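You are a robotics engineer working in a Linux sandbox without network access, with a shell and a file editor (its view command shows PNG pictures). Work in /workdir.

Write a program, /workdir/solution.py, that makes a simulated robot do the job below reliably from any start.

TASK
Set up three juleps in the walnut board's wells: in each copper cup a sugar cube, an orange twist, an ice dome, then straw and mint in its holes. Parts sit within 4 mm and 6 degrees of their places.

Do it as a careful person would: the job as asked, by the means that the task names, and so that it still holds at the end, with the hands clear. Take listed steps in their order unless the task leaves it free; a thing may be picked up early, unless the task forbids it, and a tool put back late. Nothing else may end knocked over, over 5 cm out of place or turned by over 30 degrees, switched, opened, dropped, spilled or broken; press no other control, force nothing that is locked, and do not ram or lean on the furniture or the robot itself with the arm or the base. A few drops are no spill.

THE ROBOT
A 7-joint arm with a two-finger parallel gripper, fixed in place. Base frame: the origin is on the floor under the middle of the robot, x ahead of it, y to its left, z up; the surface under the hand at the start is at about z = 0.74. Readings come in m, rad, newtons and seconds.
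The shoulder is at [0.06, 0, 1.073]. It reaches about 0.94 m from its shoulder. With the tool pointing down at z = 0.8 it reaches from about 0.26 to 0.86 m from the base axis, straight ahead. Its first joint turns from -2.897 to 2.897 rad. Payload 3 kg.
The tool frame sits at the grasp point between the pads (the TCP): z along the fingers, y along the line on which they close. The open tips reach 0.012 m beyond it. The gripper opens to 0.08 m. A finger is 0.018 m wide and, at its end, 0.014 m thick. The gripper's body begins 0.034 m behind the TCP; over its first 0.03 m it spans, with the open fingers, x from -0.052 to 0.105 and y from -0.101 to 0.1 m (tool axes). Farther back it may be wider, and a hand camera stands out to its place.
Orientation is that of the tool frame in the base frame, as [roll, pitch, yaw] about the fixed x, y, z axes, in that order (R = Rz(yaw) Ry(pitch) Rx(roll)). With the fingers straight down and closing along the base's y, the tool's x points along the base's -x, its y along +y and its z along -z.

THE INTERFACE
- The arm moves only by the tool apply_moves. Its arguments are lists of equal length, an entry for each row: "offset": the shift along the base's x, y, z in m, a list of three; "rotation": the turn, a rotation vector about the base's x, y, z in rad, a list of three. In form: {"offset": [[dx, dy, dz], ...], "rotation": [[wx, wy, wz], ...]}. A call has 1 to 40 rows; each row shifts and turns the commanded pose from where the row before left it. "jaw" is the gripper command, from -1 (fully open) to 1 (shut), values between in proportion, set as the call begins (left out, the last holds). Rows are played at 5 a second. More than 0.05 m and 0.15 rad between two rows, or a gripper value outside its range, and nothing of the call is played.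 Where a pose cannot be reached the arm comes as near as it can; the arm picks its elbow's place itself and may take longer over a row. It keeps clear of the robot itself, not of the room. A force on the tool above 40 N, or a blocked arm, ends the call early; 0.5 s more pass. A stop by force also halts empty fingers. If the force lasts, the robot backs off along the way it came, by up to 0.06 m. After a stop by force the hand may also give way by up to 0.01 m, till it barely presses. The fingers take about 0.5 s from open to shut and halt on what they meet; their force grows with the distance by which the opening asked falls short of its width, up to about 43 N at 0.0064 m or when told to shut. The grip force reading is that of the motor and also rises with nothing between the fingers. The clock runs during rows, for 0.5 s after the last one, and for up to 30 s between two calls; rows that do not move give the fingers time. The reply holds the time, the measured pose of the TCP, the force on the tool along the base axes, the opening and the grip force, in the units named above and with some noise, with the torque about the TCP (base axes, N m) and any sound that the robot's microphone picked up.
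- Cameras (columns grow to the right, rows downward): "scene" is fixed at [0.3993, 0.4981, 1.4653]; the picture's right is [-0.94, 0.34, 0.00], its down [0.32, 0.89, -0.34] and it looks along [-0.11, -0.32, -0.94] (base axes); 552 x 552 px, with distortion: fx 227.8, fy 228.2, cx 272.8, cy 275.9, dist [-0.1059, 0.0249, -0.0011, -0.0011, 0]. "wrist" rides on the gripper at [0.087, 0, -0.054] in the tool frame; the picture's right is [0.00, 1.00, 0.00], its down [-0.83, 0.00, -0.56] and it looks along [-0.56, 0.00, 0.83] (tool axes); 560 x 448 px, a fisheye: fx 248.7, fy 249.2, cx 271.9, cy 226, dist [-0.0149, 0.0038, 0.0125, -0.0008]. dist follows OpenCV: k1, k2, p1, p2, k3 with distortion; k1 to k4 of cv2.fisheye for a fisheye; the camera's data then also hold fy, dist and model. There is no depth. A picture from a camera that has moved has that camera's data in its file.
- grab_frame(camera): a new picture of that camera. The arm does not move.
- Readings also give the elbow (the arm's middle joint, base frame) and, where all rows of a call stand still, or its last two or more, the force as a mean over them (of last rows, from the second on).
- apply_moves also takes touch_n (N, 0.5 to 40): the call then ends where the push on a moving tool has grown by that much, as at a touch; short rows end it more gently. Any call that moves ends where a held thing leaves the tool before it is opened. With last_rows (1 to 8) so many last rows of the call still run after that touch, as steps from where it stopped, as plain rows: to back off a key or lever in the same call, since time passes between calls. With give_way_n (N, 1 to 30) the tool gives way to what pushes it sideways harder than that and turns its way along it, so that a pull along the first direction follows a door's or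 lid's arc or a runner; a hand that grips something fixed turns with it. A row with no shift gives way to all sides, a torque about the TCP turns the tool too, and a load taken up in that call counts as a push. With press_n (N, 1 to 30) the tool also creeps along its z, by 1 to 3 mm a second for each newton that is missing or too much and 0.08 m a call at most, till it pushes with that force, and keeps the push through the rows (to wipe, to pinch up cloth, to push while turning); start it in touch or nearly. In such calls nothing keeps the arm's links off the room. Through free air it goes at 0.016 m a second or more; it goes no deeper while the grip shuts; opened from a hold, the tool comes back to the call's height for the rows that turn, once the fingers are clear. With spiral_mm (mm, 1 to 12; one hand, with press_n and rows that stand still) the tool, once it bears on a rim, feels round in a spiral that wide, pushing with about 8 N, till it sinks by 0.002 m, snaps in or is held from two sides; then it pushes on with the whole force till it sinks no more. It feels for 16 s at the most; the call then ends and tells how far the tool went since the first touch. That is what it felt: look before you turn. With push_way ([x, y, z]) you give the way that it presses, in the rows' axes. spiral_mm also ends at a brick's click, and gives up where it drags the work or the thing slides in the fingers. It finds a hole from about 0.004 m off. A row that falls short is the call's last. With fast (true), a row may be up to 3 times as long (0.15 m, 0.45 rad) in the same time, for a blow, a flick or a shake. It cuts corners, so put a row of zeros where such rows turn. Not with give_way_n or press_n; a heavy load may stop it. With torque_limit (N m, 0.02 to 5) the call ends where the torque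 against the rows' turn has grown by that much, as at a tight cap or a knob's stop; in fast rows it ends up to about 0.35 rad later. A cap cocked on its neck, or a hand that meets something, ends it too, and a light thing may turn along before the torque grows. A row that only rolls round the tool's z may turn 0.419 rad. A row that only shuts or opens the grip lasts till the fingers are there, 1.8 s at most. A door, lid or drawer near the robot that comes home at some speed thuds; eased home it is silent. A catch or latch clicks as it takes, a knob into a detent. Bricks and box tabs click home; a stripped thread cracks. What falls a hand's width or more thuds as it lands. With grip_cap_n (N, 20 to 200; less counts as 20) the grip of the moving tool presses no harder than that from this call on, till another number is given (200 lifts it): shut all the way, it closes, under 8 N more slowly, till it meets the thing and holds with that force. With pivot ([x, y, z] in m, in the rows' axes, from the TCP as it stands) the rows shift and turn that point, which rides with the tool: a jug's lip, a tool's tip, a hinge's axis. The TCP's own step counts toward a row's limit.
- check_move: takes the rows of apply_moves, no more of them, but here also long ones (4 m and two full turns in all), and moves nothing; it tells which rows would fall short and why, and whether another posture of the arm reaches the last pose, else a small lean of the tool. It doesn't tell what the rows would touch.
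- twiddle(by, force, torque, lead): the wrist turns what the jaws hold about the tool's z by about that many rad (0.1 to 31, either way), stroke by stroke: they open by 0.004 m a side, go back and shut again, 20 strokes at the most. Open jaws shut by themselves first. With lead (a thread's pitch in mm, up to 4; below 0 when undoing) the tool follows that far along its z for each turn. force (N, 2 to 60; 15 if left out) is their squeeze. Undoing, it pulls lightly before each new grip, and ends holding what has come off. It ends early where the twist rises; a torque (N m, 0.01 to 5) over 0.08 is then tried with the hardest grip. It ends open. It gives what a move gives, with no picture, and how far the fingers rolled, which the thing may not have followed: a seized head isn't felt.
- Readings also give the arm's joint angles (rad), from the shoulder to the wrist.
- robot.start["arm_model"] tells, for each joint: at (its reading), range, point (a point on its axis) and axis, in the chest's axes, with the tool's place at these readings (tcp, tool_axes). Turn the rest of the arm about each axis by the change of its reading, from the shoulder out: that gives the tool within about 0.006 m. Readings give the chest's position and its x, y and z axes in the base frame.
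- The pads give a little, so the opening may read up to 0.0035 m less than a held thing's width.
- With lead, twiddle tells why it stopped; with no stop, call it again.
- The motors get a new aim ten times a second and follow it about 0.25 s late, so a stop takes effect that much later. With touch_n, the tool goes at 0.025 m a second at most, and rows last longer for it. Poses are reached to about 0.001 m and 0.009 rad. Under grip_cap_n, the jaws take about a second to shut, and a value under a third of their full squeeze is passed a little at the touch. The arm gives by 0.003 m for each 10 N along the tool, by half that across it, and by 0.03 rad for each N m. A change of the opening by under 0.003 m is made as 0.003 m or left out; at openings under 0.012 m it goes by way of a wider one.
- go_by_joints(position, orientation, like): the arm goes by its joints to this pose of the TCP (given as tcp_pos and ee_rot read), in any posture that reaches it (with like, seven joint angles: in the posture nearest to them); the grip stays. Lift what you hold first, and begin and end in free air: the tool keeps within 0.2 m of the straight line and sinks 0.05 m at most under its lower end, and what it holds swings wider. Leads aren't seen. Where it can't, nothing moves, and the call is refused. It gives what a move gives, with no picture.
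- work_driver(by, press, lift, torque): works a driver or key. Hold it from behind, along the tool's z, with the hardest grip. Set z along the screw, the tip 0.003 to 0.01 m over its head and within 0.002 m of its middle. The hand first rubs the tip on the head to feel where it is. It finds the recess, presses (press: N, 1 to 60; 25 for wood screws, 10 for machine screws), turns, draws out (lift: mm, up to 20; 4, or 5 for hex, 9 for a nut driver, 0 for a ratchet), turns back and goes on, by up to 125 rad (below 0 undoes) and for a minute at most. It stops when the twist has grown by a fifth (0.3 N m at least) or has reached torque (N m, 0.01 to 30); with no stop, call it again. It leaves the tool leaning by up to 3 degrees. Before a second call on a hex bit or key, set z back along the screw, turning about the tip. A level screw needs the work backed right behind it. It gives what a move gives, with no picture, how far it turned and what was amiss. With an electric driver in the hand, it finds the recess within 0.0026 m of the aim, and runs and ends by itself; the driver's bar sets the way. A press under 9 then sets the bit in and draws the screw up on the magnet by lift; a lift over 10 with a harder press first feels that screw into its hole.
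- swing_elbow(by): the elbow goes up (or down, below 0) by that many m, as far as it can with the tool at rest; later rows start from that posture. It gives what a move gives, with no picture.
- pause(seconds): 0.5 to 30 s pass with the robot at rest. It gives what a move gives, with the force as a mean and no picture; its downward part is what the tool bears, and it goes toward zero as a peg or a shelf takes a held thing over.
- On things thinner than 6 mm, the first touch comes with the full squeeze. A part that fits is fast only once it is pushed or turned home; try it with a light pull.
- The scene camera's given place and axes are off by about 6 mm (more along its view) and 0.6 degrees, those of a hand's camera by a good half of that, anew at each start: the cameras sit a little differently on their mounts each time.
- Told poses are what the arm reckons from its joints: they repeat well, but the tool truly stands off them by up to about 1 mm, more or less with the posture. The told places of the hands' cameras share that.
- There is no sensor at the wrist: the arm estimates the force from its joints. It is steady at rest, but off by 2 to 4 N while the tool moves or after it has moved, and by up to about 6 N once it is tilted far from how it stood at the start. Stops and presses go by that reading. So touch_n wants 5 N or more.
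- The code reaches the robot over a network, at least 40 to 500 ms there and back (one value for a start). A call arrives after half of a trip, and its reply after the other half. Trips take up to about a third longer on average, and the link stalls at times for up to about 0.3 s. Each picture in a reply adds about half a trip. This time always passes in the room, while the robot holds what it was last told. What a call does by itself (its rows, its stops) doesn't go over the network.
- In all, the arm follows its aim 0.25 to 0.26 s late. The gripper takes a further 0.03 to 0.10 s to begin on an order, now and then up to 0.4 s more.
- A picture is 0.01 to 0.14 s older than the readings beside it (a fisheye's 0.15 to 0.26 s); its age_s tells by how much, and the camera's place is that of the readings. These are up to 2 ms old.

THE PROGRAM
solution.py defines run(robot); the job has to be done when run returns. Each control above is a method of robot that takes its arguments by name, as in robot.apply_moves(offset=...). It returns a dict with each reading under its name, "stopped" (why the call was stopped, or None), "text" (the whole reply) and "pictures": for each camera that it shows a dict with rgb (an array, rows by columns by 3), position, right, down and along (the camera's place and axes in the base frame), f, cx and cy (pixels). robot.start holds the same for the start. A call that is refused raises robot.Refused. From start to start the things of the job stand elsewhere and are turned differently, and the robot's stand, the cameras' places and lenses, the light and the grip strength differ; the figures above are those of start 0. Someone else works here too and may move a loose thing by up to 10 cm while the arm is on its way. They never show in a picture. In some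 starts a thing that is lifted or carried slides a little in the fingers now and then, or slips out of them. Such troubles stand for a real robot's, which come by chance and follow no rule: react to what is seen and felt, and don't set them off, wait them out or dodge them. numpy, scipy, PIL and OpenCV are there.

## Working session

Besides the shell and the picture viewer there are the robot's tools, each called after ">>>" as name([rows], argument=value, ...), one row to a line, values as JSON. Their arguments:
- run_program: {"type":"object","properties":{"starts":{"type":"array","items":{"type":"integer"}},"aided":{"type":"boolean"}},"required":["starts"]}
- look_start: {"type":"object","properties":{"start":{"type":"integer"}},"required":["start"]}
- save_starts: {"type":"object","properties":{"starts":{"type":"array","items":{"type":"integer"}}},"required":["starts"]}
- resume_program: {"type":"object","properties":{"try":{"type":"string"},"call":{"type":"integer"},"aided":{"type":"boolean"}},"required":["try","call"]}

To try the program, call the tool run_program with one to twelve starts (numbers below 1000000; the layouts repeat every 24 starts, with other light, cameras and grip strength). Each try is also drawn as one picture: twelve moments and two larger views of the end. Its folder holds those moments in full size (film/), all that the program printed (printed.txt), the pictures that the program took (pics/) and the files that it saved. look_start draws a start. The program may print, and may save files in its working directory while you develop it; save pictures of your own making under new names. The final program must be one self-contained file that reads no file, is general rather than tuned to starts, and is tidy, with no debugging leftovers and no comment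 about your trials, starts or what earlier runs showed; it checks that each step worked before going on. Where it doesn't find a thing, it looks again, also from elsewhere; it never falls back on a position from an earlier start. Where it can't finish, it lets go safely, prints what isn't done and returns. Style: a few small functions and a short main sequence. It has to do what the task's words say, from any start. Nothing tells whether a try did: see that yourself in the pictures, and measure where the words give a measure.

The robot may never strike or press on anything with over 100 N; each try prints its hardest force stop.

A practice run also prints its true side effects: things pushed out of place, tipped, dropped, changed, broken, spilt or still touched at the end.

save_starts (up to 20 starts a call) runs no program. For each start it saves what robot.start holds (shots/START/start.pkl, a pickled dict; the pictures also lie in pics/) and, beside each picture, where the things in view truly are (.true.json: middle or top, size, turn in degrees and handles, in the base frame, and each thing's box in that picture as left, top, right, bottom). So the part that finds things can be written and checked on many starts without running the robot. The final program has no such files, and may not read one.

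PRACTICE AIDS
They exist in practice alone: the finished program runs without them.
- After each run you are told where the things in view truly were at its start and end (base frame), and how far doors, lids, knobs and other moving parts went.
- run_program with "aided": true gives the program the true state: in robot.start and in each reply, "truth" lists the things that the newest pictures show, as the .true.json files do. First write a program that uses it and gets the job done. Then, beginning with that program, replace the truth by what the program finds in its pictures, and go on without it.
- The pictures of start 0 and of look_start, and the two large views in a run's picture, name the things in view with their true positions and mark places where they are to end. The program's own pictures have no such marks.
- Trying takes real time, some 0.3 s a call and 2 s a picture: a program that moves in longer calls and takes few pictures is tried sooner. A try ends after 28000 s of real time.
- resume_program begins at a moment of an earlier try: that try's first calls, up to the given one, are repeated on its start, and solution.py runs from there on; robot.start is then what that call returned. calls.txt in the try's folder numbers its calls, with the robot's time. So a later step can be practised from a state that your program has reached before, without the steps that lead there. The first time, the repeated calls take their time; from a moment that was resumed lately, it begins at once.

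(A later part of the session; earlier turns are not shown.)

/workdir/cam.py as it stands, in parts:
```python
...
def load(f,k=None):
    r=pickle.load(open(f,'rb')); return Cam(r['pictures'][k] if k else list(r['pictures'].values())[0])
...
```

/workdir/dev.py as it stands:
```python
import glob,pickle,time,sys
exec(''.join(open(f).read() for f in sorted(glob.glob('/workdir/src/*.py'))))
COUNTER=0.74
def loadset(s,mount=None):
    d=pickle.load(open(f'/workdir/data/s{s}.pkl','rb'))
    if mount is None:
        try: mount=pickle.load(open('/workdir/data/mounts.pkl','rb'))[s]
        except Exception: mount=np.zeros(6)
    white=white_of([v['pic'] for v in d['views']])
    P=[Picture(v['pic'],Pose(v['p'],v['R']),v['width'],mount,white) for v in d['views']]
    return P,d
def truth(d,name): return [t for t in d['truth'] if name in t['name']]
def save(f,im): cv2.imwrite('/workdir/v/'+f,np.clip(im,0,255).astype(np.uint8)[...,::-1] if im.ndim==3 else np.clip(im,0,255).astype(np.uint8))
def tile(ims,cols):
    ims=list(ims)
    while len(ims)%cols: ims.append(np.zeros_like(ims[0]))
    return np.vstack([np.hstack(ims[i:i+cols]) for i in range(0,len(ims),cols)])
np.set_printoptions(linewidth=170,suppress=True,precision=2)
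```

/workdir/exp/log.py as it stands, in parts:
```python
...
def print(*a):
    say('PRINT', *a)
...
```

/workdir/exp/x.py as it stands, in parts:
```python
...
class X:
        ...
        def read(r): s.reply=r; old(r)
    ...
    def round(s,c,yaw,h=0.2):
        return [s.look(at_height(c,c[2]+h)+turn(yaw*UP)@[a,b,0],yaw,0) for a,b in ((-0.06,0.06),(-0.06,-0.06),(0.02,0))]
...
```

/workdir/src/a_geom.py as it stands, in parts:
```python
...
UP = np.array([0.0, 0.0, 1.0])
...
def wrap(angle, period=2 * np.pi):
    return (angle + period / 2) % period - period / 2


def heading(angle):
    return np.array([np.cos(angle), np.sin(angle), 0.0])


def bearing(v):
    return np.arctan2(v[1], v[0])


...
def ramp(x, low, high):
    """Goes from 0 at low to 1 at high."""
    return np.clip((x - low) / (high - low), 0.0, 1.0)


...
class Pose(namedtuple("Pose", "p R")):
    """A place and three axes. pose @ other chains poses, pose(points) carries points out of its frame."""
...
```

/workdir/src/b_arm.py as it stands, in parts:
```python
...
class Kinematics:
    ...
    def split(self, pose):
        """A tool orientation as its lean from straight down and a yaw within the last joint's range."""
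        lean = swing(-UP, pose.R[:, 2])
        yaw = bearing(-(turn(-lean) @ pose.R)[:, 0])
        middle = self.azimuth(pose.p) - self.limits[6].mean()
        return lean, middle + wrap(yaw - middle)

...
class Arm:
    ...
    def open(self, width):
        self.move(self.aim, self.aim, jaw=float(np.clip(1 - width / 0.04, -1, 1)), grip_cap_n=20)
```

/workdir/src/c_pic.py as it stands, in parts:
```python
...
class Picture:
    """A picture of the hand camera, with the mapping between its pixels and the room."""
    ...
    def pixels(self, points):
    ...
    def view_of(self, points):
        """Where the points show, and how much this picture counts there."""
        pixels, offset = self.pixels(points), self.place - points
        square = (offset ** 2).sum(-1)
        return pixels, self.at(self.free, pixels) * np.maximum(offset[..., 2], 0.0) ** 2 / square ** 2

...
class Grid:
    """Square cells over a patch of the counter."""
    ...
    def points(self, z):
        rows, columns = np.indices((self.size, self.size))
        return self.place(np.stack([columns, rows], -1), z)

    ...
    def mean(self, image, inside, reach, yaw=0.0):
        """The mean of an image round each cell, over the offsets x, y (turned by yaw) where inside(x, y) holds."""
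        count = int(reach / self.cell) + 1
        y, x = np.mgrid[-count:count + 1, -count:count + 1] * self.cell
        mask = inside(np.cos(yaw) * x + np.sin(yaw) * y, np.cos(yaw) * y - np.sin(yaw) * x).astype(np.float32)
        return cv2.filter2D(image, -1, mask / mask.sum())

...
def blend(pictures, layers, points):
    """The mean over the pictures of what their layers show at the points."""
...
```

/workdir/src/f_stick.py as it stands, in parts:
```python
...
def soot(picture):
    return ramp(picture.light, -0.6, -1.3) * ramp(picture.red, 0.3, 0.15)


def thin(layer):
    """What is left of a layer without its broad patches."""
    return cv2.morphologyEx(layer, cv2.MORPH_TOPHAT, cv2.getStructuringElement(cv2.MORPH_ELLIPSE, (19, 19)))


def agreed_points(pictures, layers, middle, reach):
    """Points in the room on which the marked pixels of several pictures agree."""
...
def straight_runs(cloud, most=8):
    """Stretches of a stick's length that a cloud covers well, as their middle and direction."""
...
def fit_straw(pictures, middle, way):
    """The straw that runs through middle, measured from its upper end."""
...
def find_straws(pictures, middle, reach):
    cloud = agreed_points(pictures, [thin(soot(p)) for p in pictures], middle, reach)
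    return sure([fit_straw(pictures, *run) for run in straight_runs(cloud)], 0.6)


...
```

```bash
cd /workdir && cat > t16.py <<'EOF'
from dev import *
import matplotlib
EOF
python3 -c "import matplotlib" 2>&1; python3 -c "
import pickle,numpy as np
np.set_printoptions(linewidth=200,suppress=True,precision=1)
for st in (29,48):
  O=pickle.load(open(f'runs/038_start{st}/out.pkl','rb'))
  print(st)
  for o in O[:45]: print('%d w %5.0f %5.0f  e %5.1f %5.1f'%(o[1],o[2][0]*1e3,o[2][1]*1e3,o[3][0]*1e3,o[3][1]*1e3))
" | pr -2 -t -w 90 -l 200
```

```text
Traceback (most recent call last):
  File "<string>", line 1, in <module>
    import matplotlib
ModuleNotFoundError: No module named 'matplotlib'
29					     48
0 w    14     0	 e  -1.2   3.1		     0 w    14	   0  e	  1.2  -1.3
1 w	0    13	 e   1.0   3.1		     1 w     0	  13  e	  1.2  -1.3
2 w    -0    15	 e   1.0   3.1		     2 w     0	  15  e	  0.2	5.7
3 w    -0   -17	 e   1.0   1.1		     3 w     0	 -17  e	 -1.8  -1.3
4 w    -0    20	 e  -3.2  -0.8		     4 w    20	  -0  e	  2.4  -3.3
5 w   -13    -0	 e  -1.2  -0.9		     5 w     0	 -13  e	  3.4	0.7
6 w    16    -0	 e  -3.2  -0.8		     6 w    16	   0  e	  3.4  -1.3
7 w   -13    -0	 e  -1.2  -0.9		     7 w   -13	  -0  e	  3.4  -1.3
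8 w    18    -0	 e   4.0   1.1		     8 w    18	   0  e	  1.4  -1.3
9 w   -19     0	 e   4.0   1.1		     9 w   -19	  -0  e	 -6.8  -1.3
10 w	14     0  e   4.0   1.1		     10 w    14	    0  e   5.4	-1.3
11 w	16    -0  e   4.0   1.1		     11 w    16	   -0  e  -1.8	 4.7
12 w	13    -0  e   4.0   1.1		     12 w     0	   13  e  -1.8	 5.7
13 w	21     0  e  -0.2   2.1		     13 w     0	   21  e  -1.8	 2.7
14 w	 0   -16  e  -1.2  -5.9		     14 w     0	  -16  e  -1.8	 0.7
15 w	-0    17  e   2.0   4.1		     15 w    17	   -0  e  -2.8	-1.3
16 w	-0    16  e   2.0   4.1		     16 w    16	    0  e  -3.8	-1.3
17 w	 0    22  e   2.0   2.1		     17 w    22	   -0  e  -1.8	-1.3
18 w	-0   -21  e   1.0  -5.9		     18 w   -21	    0  e  -1.8	-1.3
19 w	-0   -20  e   1.0  -5.9		     19 w   -20	    0  e  -1.8	-1.3
20 w	-0   -17  e   0.8  -1.8		     20 w   -17	   -0  e  -1.8	-1.3
21 w	-0    20  e  -1.2  -2.8		     21 w    20	   -0  e  -1.8	-1.3
22 w	-0   -16  e  -1.2  -2.9		     22 w   -16	    0  e   1.4	-1.3
23 w	-0    19  e  -1.2  -2.9		     23 w    19	    0  e   1.4	-1.3
24 w	-0   -21  e  -1.2   0.1		     24 w   -21	    0  e   1.2	 2.7
25 w   -19     0  e   1.0   0.1		     25 w    -0	  -19  e   0.8	 1.6
26 w	21    -0  e  -1.2   1.2		     26 w    -0	   21  e   0.8	 0.7
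27 w	12     0  e  -3.2  -0.8		     27 w    12	    0  e   0.6	 0.2
28 w   -21    -0  e  -3.2   4.2		     28 w   -21	   -0  e   0.4	 0.1
29 w	-0    22  e   4.0   4.1		     0 w    21	  -2  e	  5.4	2.7
30 w	-0    13  e   6.0   3.1		     1 w   -18	  -9  e	 -5.8	0.7
31 w	21    -0  e   0.0   3.1		     2 w    14	  -2  e	  3.4	2.7
32 w	-0   -20  e  -1.2  -3.8		     3 w   -16	 -12  e	  2.2  -4.3
33 w	 0   -14  e  -1.2  -3.8		     4 w     7	 -13  e	  2.2  -4.3
34 w	 0   -20  e   1.0  -0.9		     5 w     8	 -15  e	 -3.8  -1.3
35 w	15    -0  e   1.0  -0.9		     6 w    20	   7  e	  0.2	2.7
36 w	17    -0  e   1.0  -2.9		     7 w     1	  12  e	  0.2	2.7
37 w	-0   -21  e   2.0   1.1		     8 w     1	  18  e	  0.2	2.7
38 w	12    -0  e   2.0   1.1		     9 w     1	  12  e	  0.2	2.7
39 w	18     0  e  -1.2   2.2		     10 w     1	   12  e   0.2	 2.7
40 w	 0    12  e  -1.2   3.1		     11 w    -2	  -20  e  -2.8	-2.3
41 w	 0    12  e  -0.1  -0.5		     12 w   -17	  -13  e   0.2	 2.7
42 w	 0   -20  e  -0.0  -1.4		     13 w    -1	  -13  e   0.2	 2.7
43 w	 0    21  e  -0.2  -0.6		     14 w     1	   13  e   0.2	 2.7
44 w	-0   -13  e   0.8   3.1		     15 w    -1	  -15  e   2.4	-6.3
```

```bash
cd /workdir && cat toy/drop.py; python3 -c "import mujoco; print(mujoco.__version__)"; time python3 toy/drop.py | head -60
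```

```text
import mujoco,numpy as np,itertools
from scipy.spatial.transform import Rotation as Ro
def model(dt,solref,floor,multi,cone):
    g={'cyl':'<geom type="cylinder" size="0.025 0.002" pos="0 0 0.002" mass="0.04"/>','box':'<geom type="box" size="0.025 0.025 0.002" pos="0 0 0.002" mass="0.04"/>'}[floor]
    return mujoco.MjModel.from_xml_string(f'''<mujoco><option timestep="{dt}" cone="{cone}" impratio="10" integrator="implicitfast"><flag multiccd="{multi}"/></option>
<default><geom solref="{solref} 1" solimp="0.95 0.99 0.001" friction="0.8 0.005 0.0001" condim="4"/></default>
<worldbody><geom type="box" size="1 1 0.02" pos="0 0 -0.02"/><body><freejoint/>{g}</body><body pos="0.009 0 0.1"><freejoint/><geom type="box" size="0.0075 0.0075 0.0075" mass="0.004"/></body></worldbody></mujoco>''')
rng=np.random.default_rng(0)
for dt,solref,floor,multi in [(0.002,0.004,'cyl','enable'),(0.002,0.01,'cyl','enable'),(0.001,0.004,'cyl','enable'),(0.002,0.004,'box','enable'),(0.002,0.01,'box','enable'),(0.002,0.004,'cyl','disable')]:
    m=model(dt,solref,floor,multi,'elliptic'); row=[]
    for tilt in (0,0.5,1,2,3,4,6,10,20):
        ok=0
        for k in range(30):
            d=mujoco.MjData(m); a=rng.uniform(0,6.28); d.qpos[9]=0.1+rng.uniform(0,0.003)
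            d.qpos[10:14]=np.roll(Ro.from_rotvec(np.array([np.cos(a),np.sin(a),0])*tilt*1e-3).as_quat(),1)
            mujoco.mj_step(m,d,int(0.6/dt))
            ok+= np.hypot(d.qpos[7]-0.009,d.qpos[8])<0.003 and 2*np.arccos(min(1,abs(d.qpos[10])))<0.09
        row.append(int(ok))
    print(dt,solref,floor,multi,row)
3.10.0
0.002 0.004 cyl enable [30, 30, 30, 20, 2, 6, 7, 7, 10]
0.002 0.01 cyl enable [30, 30, 30, 30, 30, 30, 30, 30, 30]
0.001 0.004 cyl enable [30, 30, 30, 30, 30, 30, 30, 30, 30]
0.002 0.004 box enable [30, 30, 30, 30, 30, 30, 30, 30, 30]
0.002 0.01 box enable [30, 30, 30, 30, 30, 30, 30, 30, 30]
0.002 0.004 cyl disable [22, 19, 26, 26, 25, 17, 18, 20, 22]
real	0m9.937s
user	0m9.899s
sys	0m0.053s
```

```bash
cd /workdir && cut -c1-150 runs/035_start17/printed.txt
```

```text
    seen foot [ 3.5 -2.7] mouth [-1.9  2.9] tilt 8.0 q 1.00
(0, 0) (-2.3, 0) 0
    est foot [0.  0.8 0.1] mouth [-2.1  0.7] w 30.0 f 12.2
    held (array([-3.3,  1.3]), 2, 118.0)
    open (array([-3.3,  1.3]), 2, 118.0)
    seen foot [-0.8  0.9] mouth [-2.9  1. ] tilt 2.1 q 1.00
    end (array([-3.3,  1.3]), 2, 118.0)
(0, 0) (0, 2.3) 0
    est foot [ 0.3 -0.2  0.2] mouth [0.3 1.9] w 30.0 f 12.5
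    held (array([0.8, 2.2]), 3, 119.0)
    open (array([0.8, 4.2]), 5, 119.0)
    seen foot [-3.  -1.9] mouth [2.2 3.3] tilt 7.5 q 1.00
    end (array([2.8, 4.1]), 7, 119.0)
(0, 0) (0, -2.3) 0
    est foot [ 1.1  0.2 -0. ] mouth [ 1.6 -2.2] w 29.6 f 10.5
    held (array([-0.4, -1.8]), 3, 123.0)
    open (array([-0.4, -1.8]), 3, 123.0)
    seen foot [-0.9  2. ] mouth [-0.9 -1. ] tilt 3.0 q 1.00
    end (array([-0.4, -1.8]), 3, 123.0)
(0, 0) (2.3, 0) 0
    est foot [ 0.1  0.3 -0. ] mouth [2.6 0.1] w 29.2 f 10.9
    held (array([ 2.7, -0.9]), 3, 124.0)
    open (array([2.7, 1.1]), 5, 124.0)
    seen foot [-0.4 -3.1] mouth [2.8 2.1] tilt 6.3 q 1.00
    end (array([2.8, 2.1]), 6, 124.0)
(-1.2, 0) (-2.3, 0) 0
    est foot [-1.2  0.1  0.3] mouth [-1.8 -0.2] w 29.2 f 11.5
    held (array([-4.3, -0.6]), 0, 126.0)
    open (array([-4.2,  2.3]), 3, 126.0)
    seen foot [-4.2 -1.1] mouth [-4.6  4.6] tilt 5.8 q 1.00
    end (array([-5.1,  5.4]), 6, 125.0)
(0, 1.2) (0, 2.3) 0
    est foot [0.1 1.3 0.4] mouth [0.4 2.2] w 29.2 f 10.2
    held (array([0.8, 2.2]), 2, 126.0)
    open (array([0.8, 3.2]), 5, 125.0)
    seen foot [ 0.7 -2.5] mouth [1.4 3. ] tilt 5.7 q 1.00
    end (array([0.8, 3.2]), 5, 125.0)
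(0, -1.2) (0, -2.3) 0
    est foot [ 0.5 -0.3 -0.4] mouth [ 0.9 -1.6] w 29.2 f 10.3
    held (array([-0.4, -1.8]), 2, 126.0)
    open (array([ 1.6, -2.9]), 5, 126.0)
    seen foot [-3.7 -1.5] mouth [ 1.5 -2.5] tilt 5.4 q 0.99
    end (array([ 1.6, -2.9]), 5, 126.0)
(0, 0) (0, 0) 0
    est foot [ 0.6  0.5 -0.4] mouth [1.1 0.4] w 29.2 f 10.2
    held (array([ 0.7, -0.8]), 1, 126.0)
    open (array([1.8, 2.1]), 5, 126.0)
    seen foot [-3.3 -2.9] mouth [1.8 2.5] tilt 7.6 q 1.00
    end (array([1.8, 3.1]), 8, 126.0)
(0, 0) (0, 0) -1
    est foot [ 0.3  0.2 -0.1] mouth [ 0.8 -0.2] w 29.2 f 10.3
    held (array([-0.3,  0.2]), 1, 126.0)
    open (array([2.7, 0.1]), 5, 126.0)
    seen foot [-3.2 -0.2] mouth [ 2.2 -0.2] tilt 5.5 q 0.99
    end (array([2.7, 0.1]), 5, 126.0)
(0, 0) (0, 0) 1
    est foot [-0.2 -0.3  1.2] mouth [ 0.1 -0.8] w 29.2 f 9.9
    held (array([ 0.6, -1.8]), 1, 126.0)
    open (array([1.7, 1.1]), 4, 126.0)
    seen foot [-2.8 -3.4] mouth [2.5 1.7] tilt 7.5 q 1.00
    end (array([2.8, 2.1]), 8, 126.0)
```

```bash
cd /workdir && cat >> dev.py <<'EOF'
class Run:
    def __init__(s,name):
        s.dir=glob.glob(f'/workdir/runs/{name}*')[0] if '_' not in name else '/workdir/runs/'+name
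        s.L=pickle.load(open(s.dir+'/log.pkl','rb')); s.F=s.L['frames']
    def rgb(s,f): return cv2.imread(s.dir+'/pics/%03d_wrist.png'%f['call'])[...,::-1]
    def pic(s,f): return Picture({**f['cam'],'rgb':s.rgb(f)},Pose(f['p'],f['R']),f['width'],s.L['mount'],s.L['white'])
    def sel(s,tag=None,kind=None,well=None): return [f for f in s.F if (tag is None or f['tag']==tag) and (kind is None or f['step'] and kind in f['step'][0]) and (well is None or f['step'] and f['step'][1]==well)]
def label(im,t):
    im=np.ascontiguousarray(im).astype(np.uint8); cv2.putText(im,str(t),(3,13),0,0.45,(255,255,0),1); return im
EOF
cat > t16.py <<'EOF'
from dev import *
r=Run('028_start48'); ims=[]
for k in ('cup','cube','twist','dome'):
    F=r.sel('put',k,1)[:3]
    for f in F:
        im=r.rgb(f); im=im[130:350,130:420] if k in('cup','dome') else cv2.resize(im[185:295,200:345],None,fx=2,fy=2,interpolation=cv2.INTER_CUBIC)
        ims.append(label(im,f['call']))
save('a.png',tile(ims,3))
EOF
python3 t16.py
```

```text
[ WARN:0@0.311] global loadsave.cpp:275 findDecoder imread_('/workdir/runs/028_start48/pics/182_wrist.png'): can't open/read file: check file path/integrity
Traceback (most recent call last):
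  File "/workdir/t16.py", line 6, in <module>
    im=r.rgb(f); im=im[130:350,130:420] if k in('cup','dome') else cv2.resize(im[185:295,200:345],None,fx=2,fy=2,interpolation=cv2.INTER_CUBIC)
  File "/workdir/dev.py", line 23, in rgb
    def rgb(s,f): return cv2.imread(s.dir+'/pics/%03d_wrist.png'%f['call'])[...,::-1]
                         ~~~~~~~~~~~~~~~~~~~~~~~~~~~~~~~~~~~~~~~~~~~~~~~~~~^^^^^^^^^^
TypeError: 'NoneType' object is not subscriptable
```

View /workdir/v/a.png

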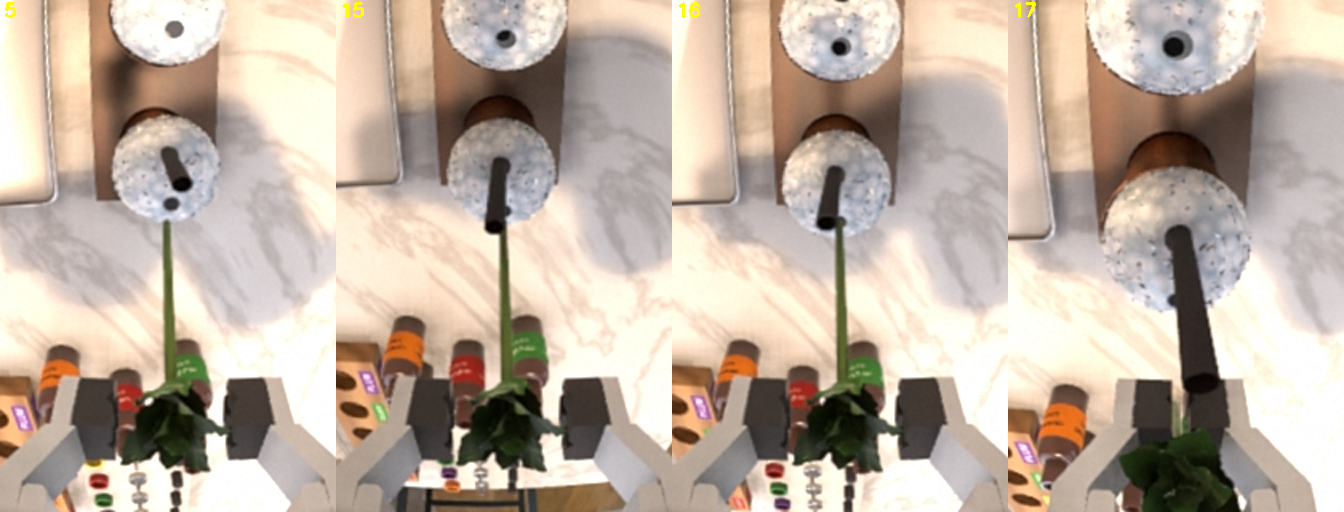

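```bash
cd /workdir && ls runs/028_start48/pics/*.png | wc -l; ls runs/028_start48/pics/*.png | tail -3; du -sh runs; df -h /workdir | tail -1; ls -la runs/014_start5 runs/019_start51 | head -30; python3 -c "
import pickle
L=pickle.load(open('runs/028_start48/log.pkl','rb')); print(len(L['frames']),[f['call'] for f in L['frames']][:60])"
```

```text
262
runs/028_start48/pics/982_wrist.png
runs/028_start48/pics/991_wrist.png
runs/028_start48/pics/996_wrist.png
1.5G	runs
/dev/vda        252G  3.4G   78G   5% /
runs/014_start5:
total 1244
drwxr-xr-x  4 agent agent    4096 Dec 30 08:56 .
drwxr-xr-x 79 agent agent    4096 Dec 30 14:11 ..
-rw-r--r--  1 agent agent    1187 Jan  1  1970 calls.txt
-rw-r--r--  1 agent agent     302 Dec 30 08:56 drops.txt
drwxr-xr-x  2 agent agent    4096 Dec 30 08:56 film
-rw-r--r--  1 agent agent 1230610 Jan  1  1970 film.png
drwxr-xr-x  2 agent agent    4096 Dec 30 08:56 pics
-rw-r--r--  1 agent agent       0 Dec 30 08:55 printed.txt
-rw-r--r--  1 agent agent   13136 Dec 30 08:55 solution.py

runs/019_start51:
total 30800
drwxr-xr-x  4 agent agent     4096 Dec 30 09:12 .
drwxr-xr-x 79 agent agent     4096 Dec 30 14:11 ..
-rw-r--r--  1 agent agent     1619 Jan  1  1970 calls.txt
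drwxr-xr-x  2 agent agent     4096 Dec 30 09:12 film
-rw-r--r--  1 agent agent  1178542 Jan  1  1970 film.png
drwxr-xr-x  2 agent agent     4096 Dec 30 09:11 pics
-rw-r--r--  1 agent agent       66 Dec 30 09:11 printed.txt
-rw-r--r--  1 agent agent    35577 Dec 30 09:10 solution.py
-rw-r--r--  1 agent agent 30296816 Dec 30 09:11 survey.pkl
260 [3, 6, 9, 12, 15, 18, 21, 24, 27, 30, 33, 36, 39, 42, 45, 48, 51, 54, 57, 60, 63, 66, 69, 72, 75, 78, 81, 84, 87, 90, 93, 96, 99, 102, 105, 108, 111, 114, 118, 121, 124, 128, 136, 139, 145, 150, 153, 156, 160, 163, 166, 170, 182, 185, 194, 199, 202, 205, 209, 212]
```

```bash
cd /workdir && python3 - <<'EOF'
import re
s=open('dev.py').read()
s=s.replace("""s.F=s.L['frames']
    def rgb(s,f): return cv2.imread(s.dir+'/pics/%03d_wrist.png'%f['call'])[...,::-1]""","""s.F=s.L['frames']
        names=sorted(glob.glob(s.dir+'/pics/*_wrist.png'),key=lambda n:int(n.split('/')[-1].split('_')[0]))[1:]
        for f,n in zip(s.F,names): f['file']=n
    def rgb(s,f): return cv2.imread(f['file'])[...,::-1]""")
open('dev.py','w').write(s)
EOF
python3 t16.py; head -8 runs/028_start48/calls.txt | cut -c1-150
```

```text
1 2.3 s apply_moves
2 3.3 s apply_moves
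3 3.4 s grab_frame
4 5.6 s apply_moves
5 6.6 s apply_moves
6 6.7 s grab_frame
7 8.1 s apply_moves
8 9.1 s apply_moves
```

View /workdir/v/a.png

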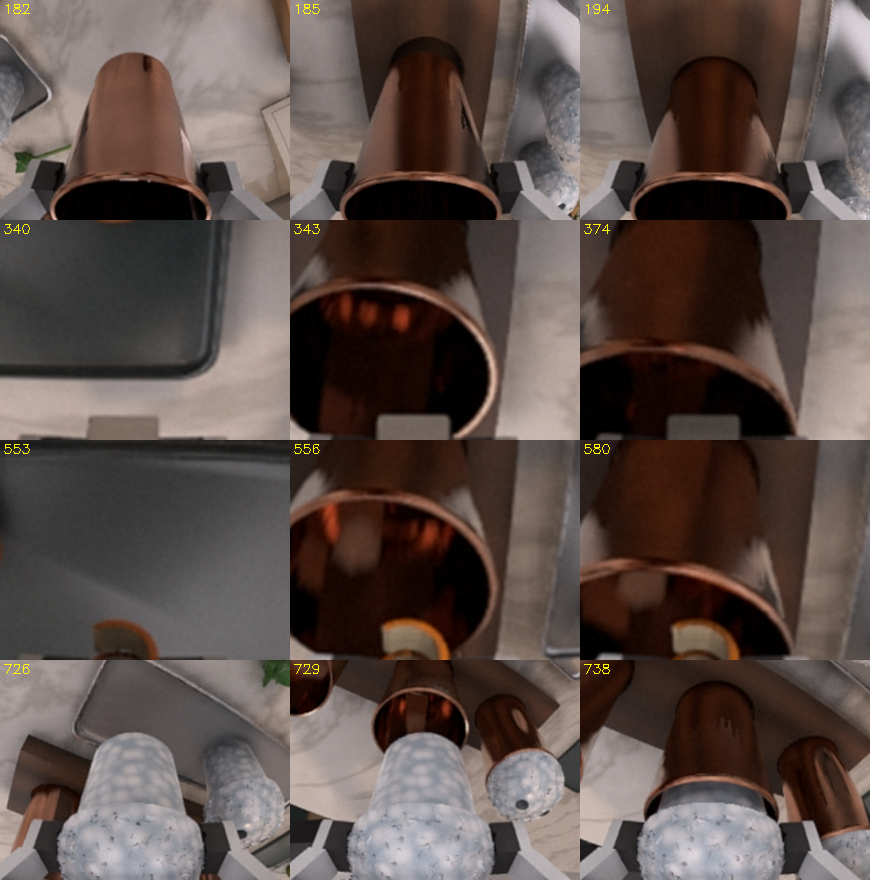

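```bash
cd /workdir && cat > t16.py <<'EOF'
from dev import *
r=Run('028_start48'); ims=[]
for k in ('cup','cube','twist','dome'):
    F=r.sel('take',k,1)[:1]+r.sel('put',k,1)[:2]
    for f in F:
        im=r.rgb(f); im=im[170:420,130:420] if k in('cup','dome') else cv2.resize(im[260:343,225:322],(290,250),interpolation=cv2.INTER_CUBIC)
        ims.append(label(im,f['call']))
save('a.png',tile(ims,3))
EOF
python3 t16.py
```

```text
(no output)
```

View /workdir/v/a.png

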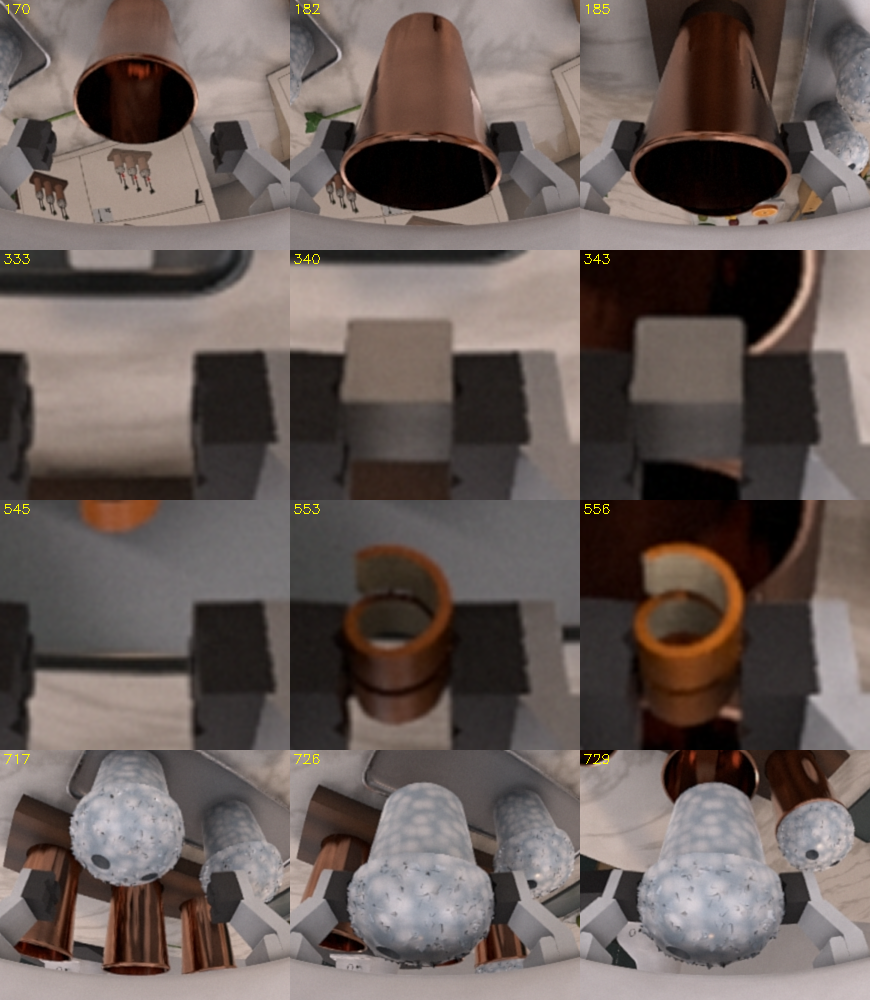

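```bash
cd /workdir && ls data | tr '\n' ' '; cat > t16.py <<'EOF'
from dev import *
import os
for f in sorted(glob.glob('data/s[0-9]*.pkl'),key=lambda n:int(n[6:-4])%24):
    s=int(f[6:-4]); d=pickle.load(open(f,'rb')); o,n=d['o'],d['n']
    print(s%24,s,len(d['views']),[('%.0f,%.0f'%((np.array(t['centre'])-o)@heading(n+np.pi/2)*100,(np.array(t['centre'])-o)@heading(n)*100),round(t['centre'][2]*1e3)-740,t['tilt']) for t in truth(d,'mint')])
EOF
python3 t16.py
```

```text
mounts.pkl s0.pkl s1.pkl s10.pkl s11.pkl s12.pkl s13.pkl s14.pkl s15.pkl s16.pkl s17.pkl s18.pkl s19.pkl s2.pkl s20.pkl s21.pkl s22.pkl s23.pkl s3.pkl s4.pkl s5.pkl s51.pkl s57.pkl s6.pkl s64.pkl s7.pkl s70.pkl s8.pkl s9.pkl scene51.pkl scene57.pkl scene64.pkl scene70.pkl Traceback (most recent call last):
  File "/workdir/t16.py", line 4, in <module>
    s=int(f[6:-4]); d=pickle.load(open(f,'rb')); o,n=d['o'],d['n']
                                                     ~^^^^^
KeyError: 'o'
```

```bash
cd /workdir && cat > t16.py <<'EOF'
from dev import *
ims=[]
for s in range(24):
    d=pickle.load(open(f'data/s{s}.pkl','rb')); D=np.array([t['centre'] for t in truth(d,'dome')]); o=D.mean(0); n=bearing(o)+wrap(bearing(D[0]-D[1])+np.pi/2-bearing(o),np.pi)
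    M=truth(d,'mint')
    print(s,[('%.0f,%.0f'%((np.array(t['centre'])-o)@heading(n+np.pi/2)*100,(np.array(t['centre'])-o)@heading(n)*100),round(t['centre'][2]*1e3)-740,t['tilt']) for t in M],end=' ' if s%2==0 else '\n')
    for t in M:
        if abs(t['tilt']-83)>12 or (s==16 and t['centre'][2]>0.751) or (s==9 and (np.array(t['centre'])-o)@heading(n)>0.03):
            P,_=loadset(s); c=np.array(t['centre'])
            def sc(p):
                px,w=p.view_of(c[None]); return w[0]*(np.hypot(*(p.place-c)[:2])>0.1)
            p=max(P,key=sc); u=p.pixels(c).astype(int); im=np.pad(p.rgb,((90,90),(90,90),(0,0)))[u[1]+20:u[1]+160,u[0]+20:u[0]+160]
            ims.append(label(cv2.resize(im,(280,280),interpolation=cv2.INTER_CUBIC),'%d tilt %d'%(s,t['tilt'])))
save('a.png',tile(ims,4))
EOF
python3 t16.py
```

```text
0 [('-27,-33', 9, 83), ('-31,16', 9, 83)] 1 [('-27,-26', 9, 83), ('-11,-24', 9, 83)]
2 [('-17,11', 9, 83), ('-31,-23', 13, 79)] 3 [('-7,11', 9, 83), ('-13,-25', 9, 83)]
4 [('-30,-13', 9, 83), ('-25,1', 40, 71)] 5 [('-5,-29', 9, 83), ('-17,7', 14, 88)]
6 [('-24,-18', 9, 83), ('-33,22', 60, 17)] 7 [('-15,8', 12, 80), ('-19,-2', 9, 83)]
8 [('-28,-25', 9, 83), ('5,10', 9, 83)] 9 [('-11,10', 9, 83), ('-26,-25', 9, 83)]
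10 [('7,-9', 9, 83), ('-26,-28', 9, 83)] 11 [('-16,8', 14, 88), ('-33,-1', 13, 87)]
12 [('7,10', 9, 83), ('-21,-25', 9, 83)] 13 [('-18,-23', 9, 83), ('-1,8', 9, 83)]
14 [('-19,-31', 9, 83), ('-34,-28', 9, 83)] 15 [('-29,-24', 9, 83), ('-8,-26', 9, 83)]
16 [('-34,-28', 9, 83), ('-11,11', 23, 98)] 17 [('-5,-24', 9, 83), ('5,11', 9, 83)]
18 [('-15,-27', 9, 83), ('-34,-5', 9, 83)] 19 [('-8,8', 9, 83), ('-12,12', 9, 83)]
20 [('-36,-24', 9, 83), ('3,9', 9, 83)] 21 [('-35,4', 9, 83), ('-1,-9', 9, 83)]
22 [('-17,-18', 9, 83), ('-7,8', 9, 83)] 23 [('1,11', 9, 83), ('-24,-17', 18, 93)]
```

View /workdir/v/a.png

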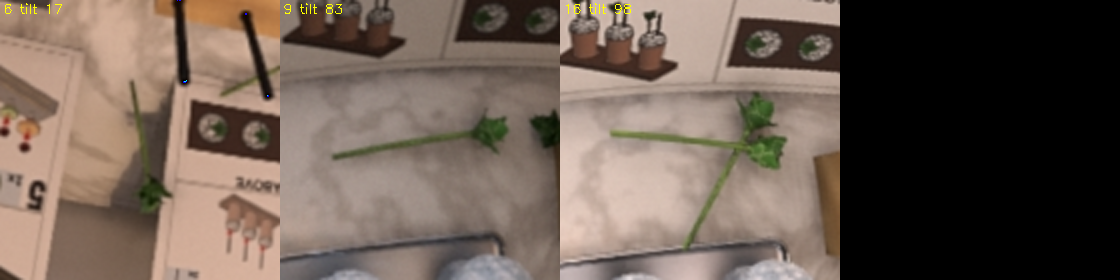

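```bash
cd /workdir && cat > t16.py <<'EOF'
from dev import *
r=Run('028_start48'); ims=[]
F=r.sel('look_closely','straw',2)
print([f['call'] for f in F])
for k in (0,6):
    P=[r.pic(f) for f in F[k:k+3]]; T=[t for t in F[k]['truth'] if 'paper straw' in t['name']]
    c=np.array(T[0]['centre'])
    print([ (q.middle*1e3,round(q.quality,2)) for q in find_straws(P,c,0.02)])
    cloud=agreed_points(P,[thin(soot(p)) for p in P],c,0.02); print(len(cloud),[(m,w) for m,w in straight_runs(cloud)])
    for t in T:
        q=fit_straw(P,np.array(t['centre'])+0.02*UP,UP); print((q.middle-t['centre'])*1e3,q.way,q.quality)
    if k==0: ims+=[label(p.rgb[40:320,130:410],k) for p in P]
for kind,w in (('cube',2),('cube',0),('twist',0)):
    for f in r.sel('inspect',kind,w):
        p=r.pic(f); seat=[e for e in r.L['events'] if kind in e[2] and e[3]==w][0][4][0]; u=p.pixels(seat).astype(int)
        ims.append(label(cv2.resize(p.rgb[u[1]-50:u[1]+50,u[0]-50:u[0]+50],(280,280),interpolation=cv2.INTER_CUBIC),kind))
save('a.png',tile(ims,3))
EOF
python3 t16.py
```

```text
[802, 805, 808, 811, 814, 817, 821, 824, 827, 830, 833, 836, 840, 843, 846, 863, 866, 869]
[(array([625.85, 495.03, 808.25]), np.float64(1.0))]
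167 [(array([0.63, 0.49, 0.82]), array([ 0.  , -0.05,  1.  ])), (array([0.66, 0.46, 0.81]), array([ 0.02,  0.01, -1.  ]))]
[-0.2  -0.2   0.25] [0.   0.01 1.  ] 0.935414290840739
[-0.25 -1.05  0.24] [0.01 0.02 1.  ] 0.8868522462624359
[(array([626.07, 494.79, 808.25]), np.float64(1.0))]
174 [(array([0.63, 0.49, 0.82]), array([ 0.02, -0.03,  1.  ])), (array([0.66, 0.46, 0.82]), array([-0.01, -0.  , -1.  ]))]
[ 0.01 -0.44  0.25] [0.   0.01 1.  ] 0.9999999999358832
[ 0.21 -0.87 25.39] [0.03 0.03 1.  ] 0.0
```

View /workdir/v/a.png

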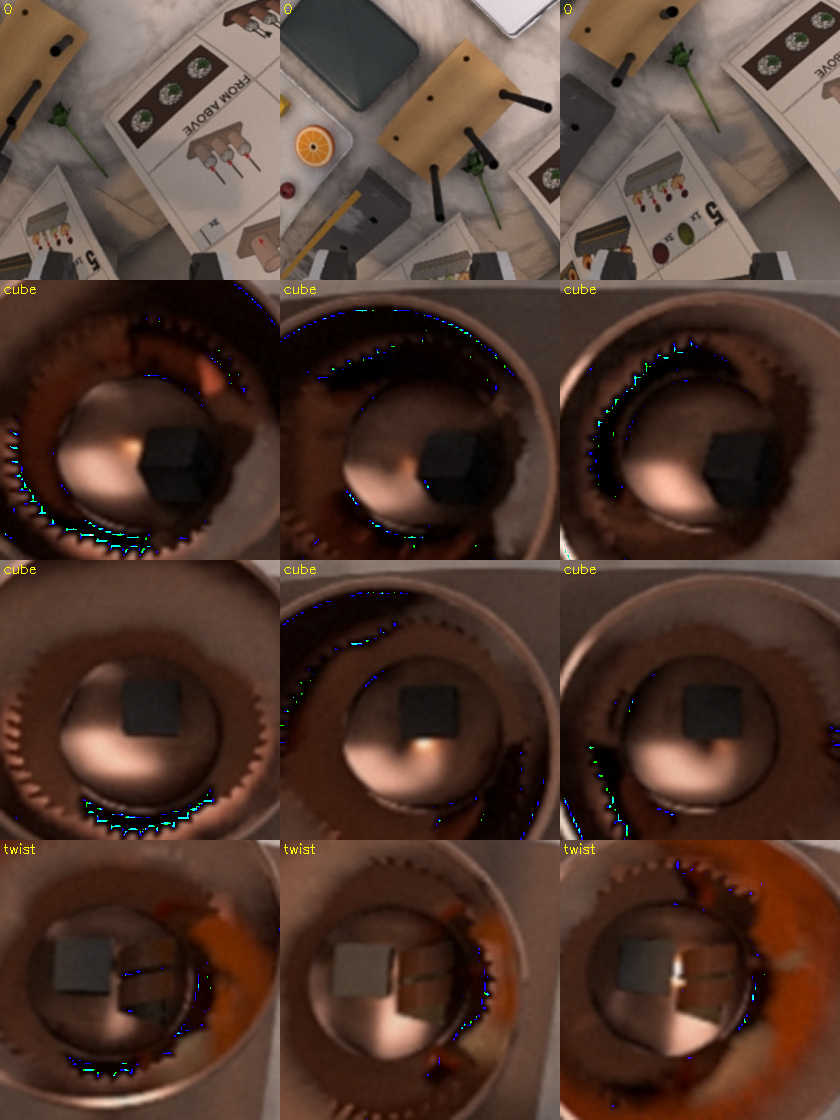

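```bash
cd /workdir && cat > t16.py <<'EOF'
from dev import *
r=Run('028_start48'); ims=[]
for kind,w in (('cube',0),('twist',0),('twist',2)):
    P=[r.pic(f) for f in r.sel('inspect',kind,w)]; seat=[e for e in r.L['events'] if 'cube' in e[2] and e[3]==w][0][4]
    g=Grid([0,0],0.028,0.0003); pts=Pose(*seat)(g.points(0.013)*[1,-1,1]+[0,0.009,0])
    ims.append(blend(P,[p.rgb for p in P],pts)*2)
    for lay,lo,hi in (([p.red for p in P],-0.2,0.6),([-p.blue for p in P],-0.2,0.6),([p.light for p in P],-2.5,0),([-p.blue-0.5*p.red for p in P],-0.1,0.3)):
        ims.append(np.dstack([255*ramp(blend(P,lay,pts),lo,hi)]*3))
save('a.png',tile(ims,5))
EOF
python3 t16.py
```

```text
(no output)
```

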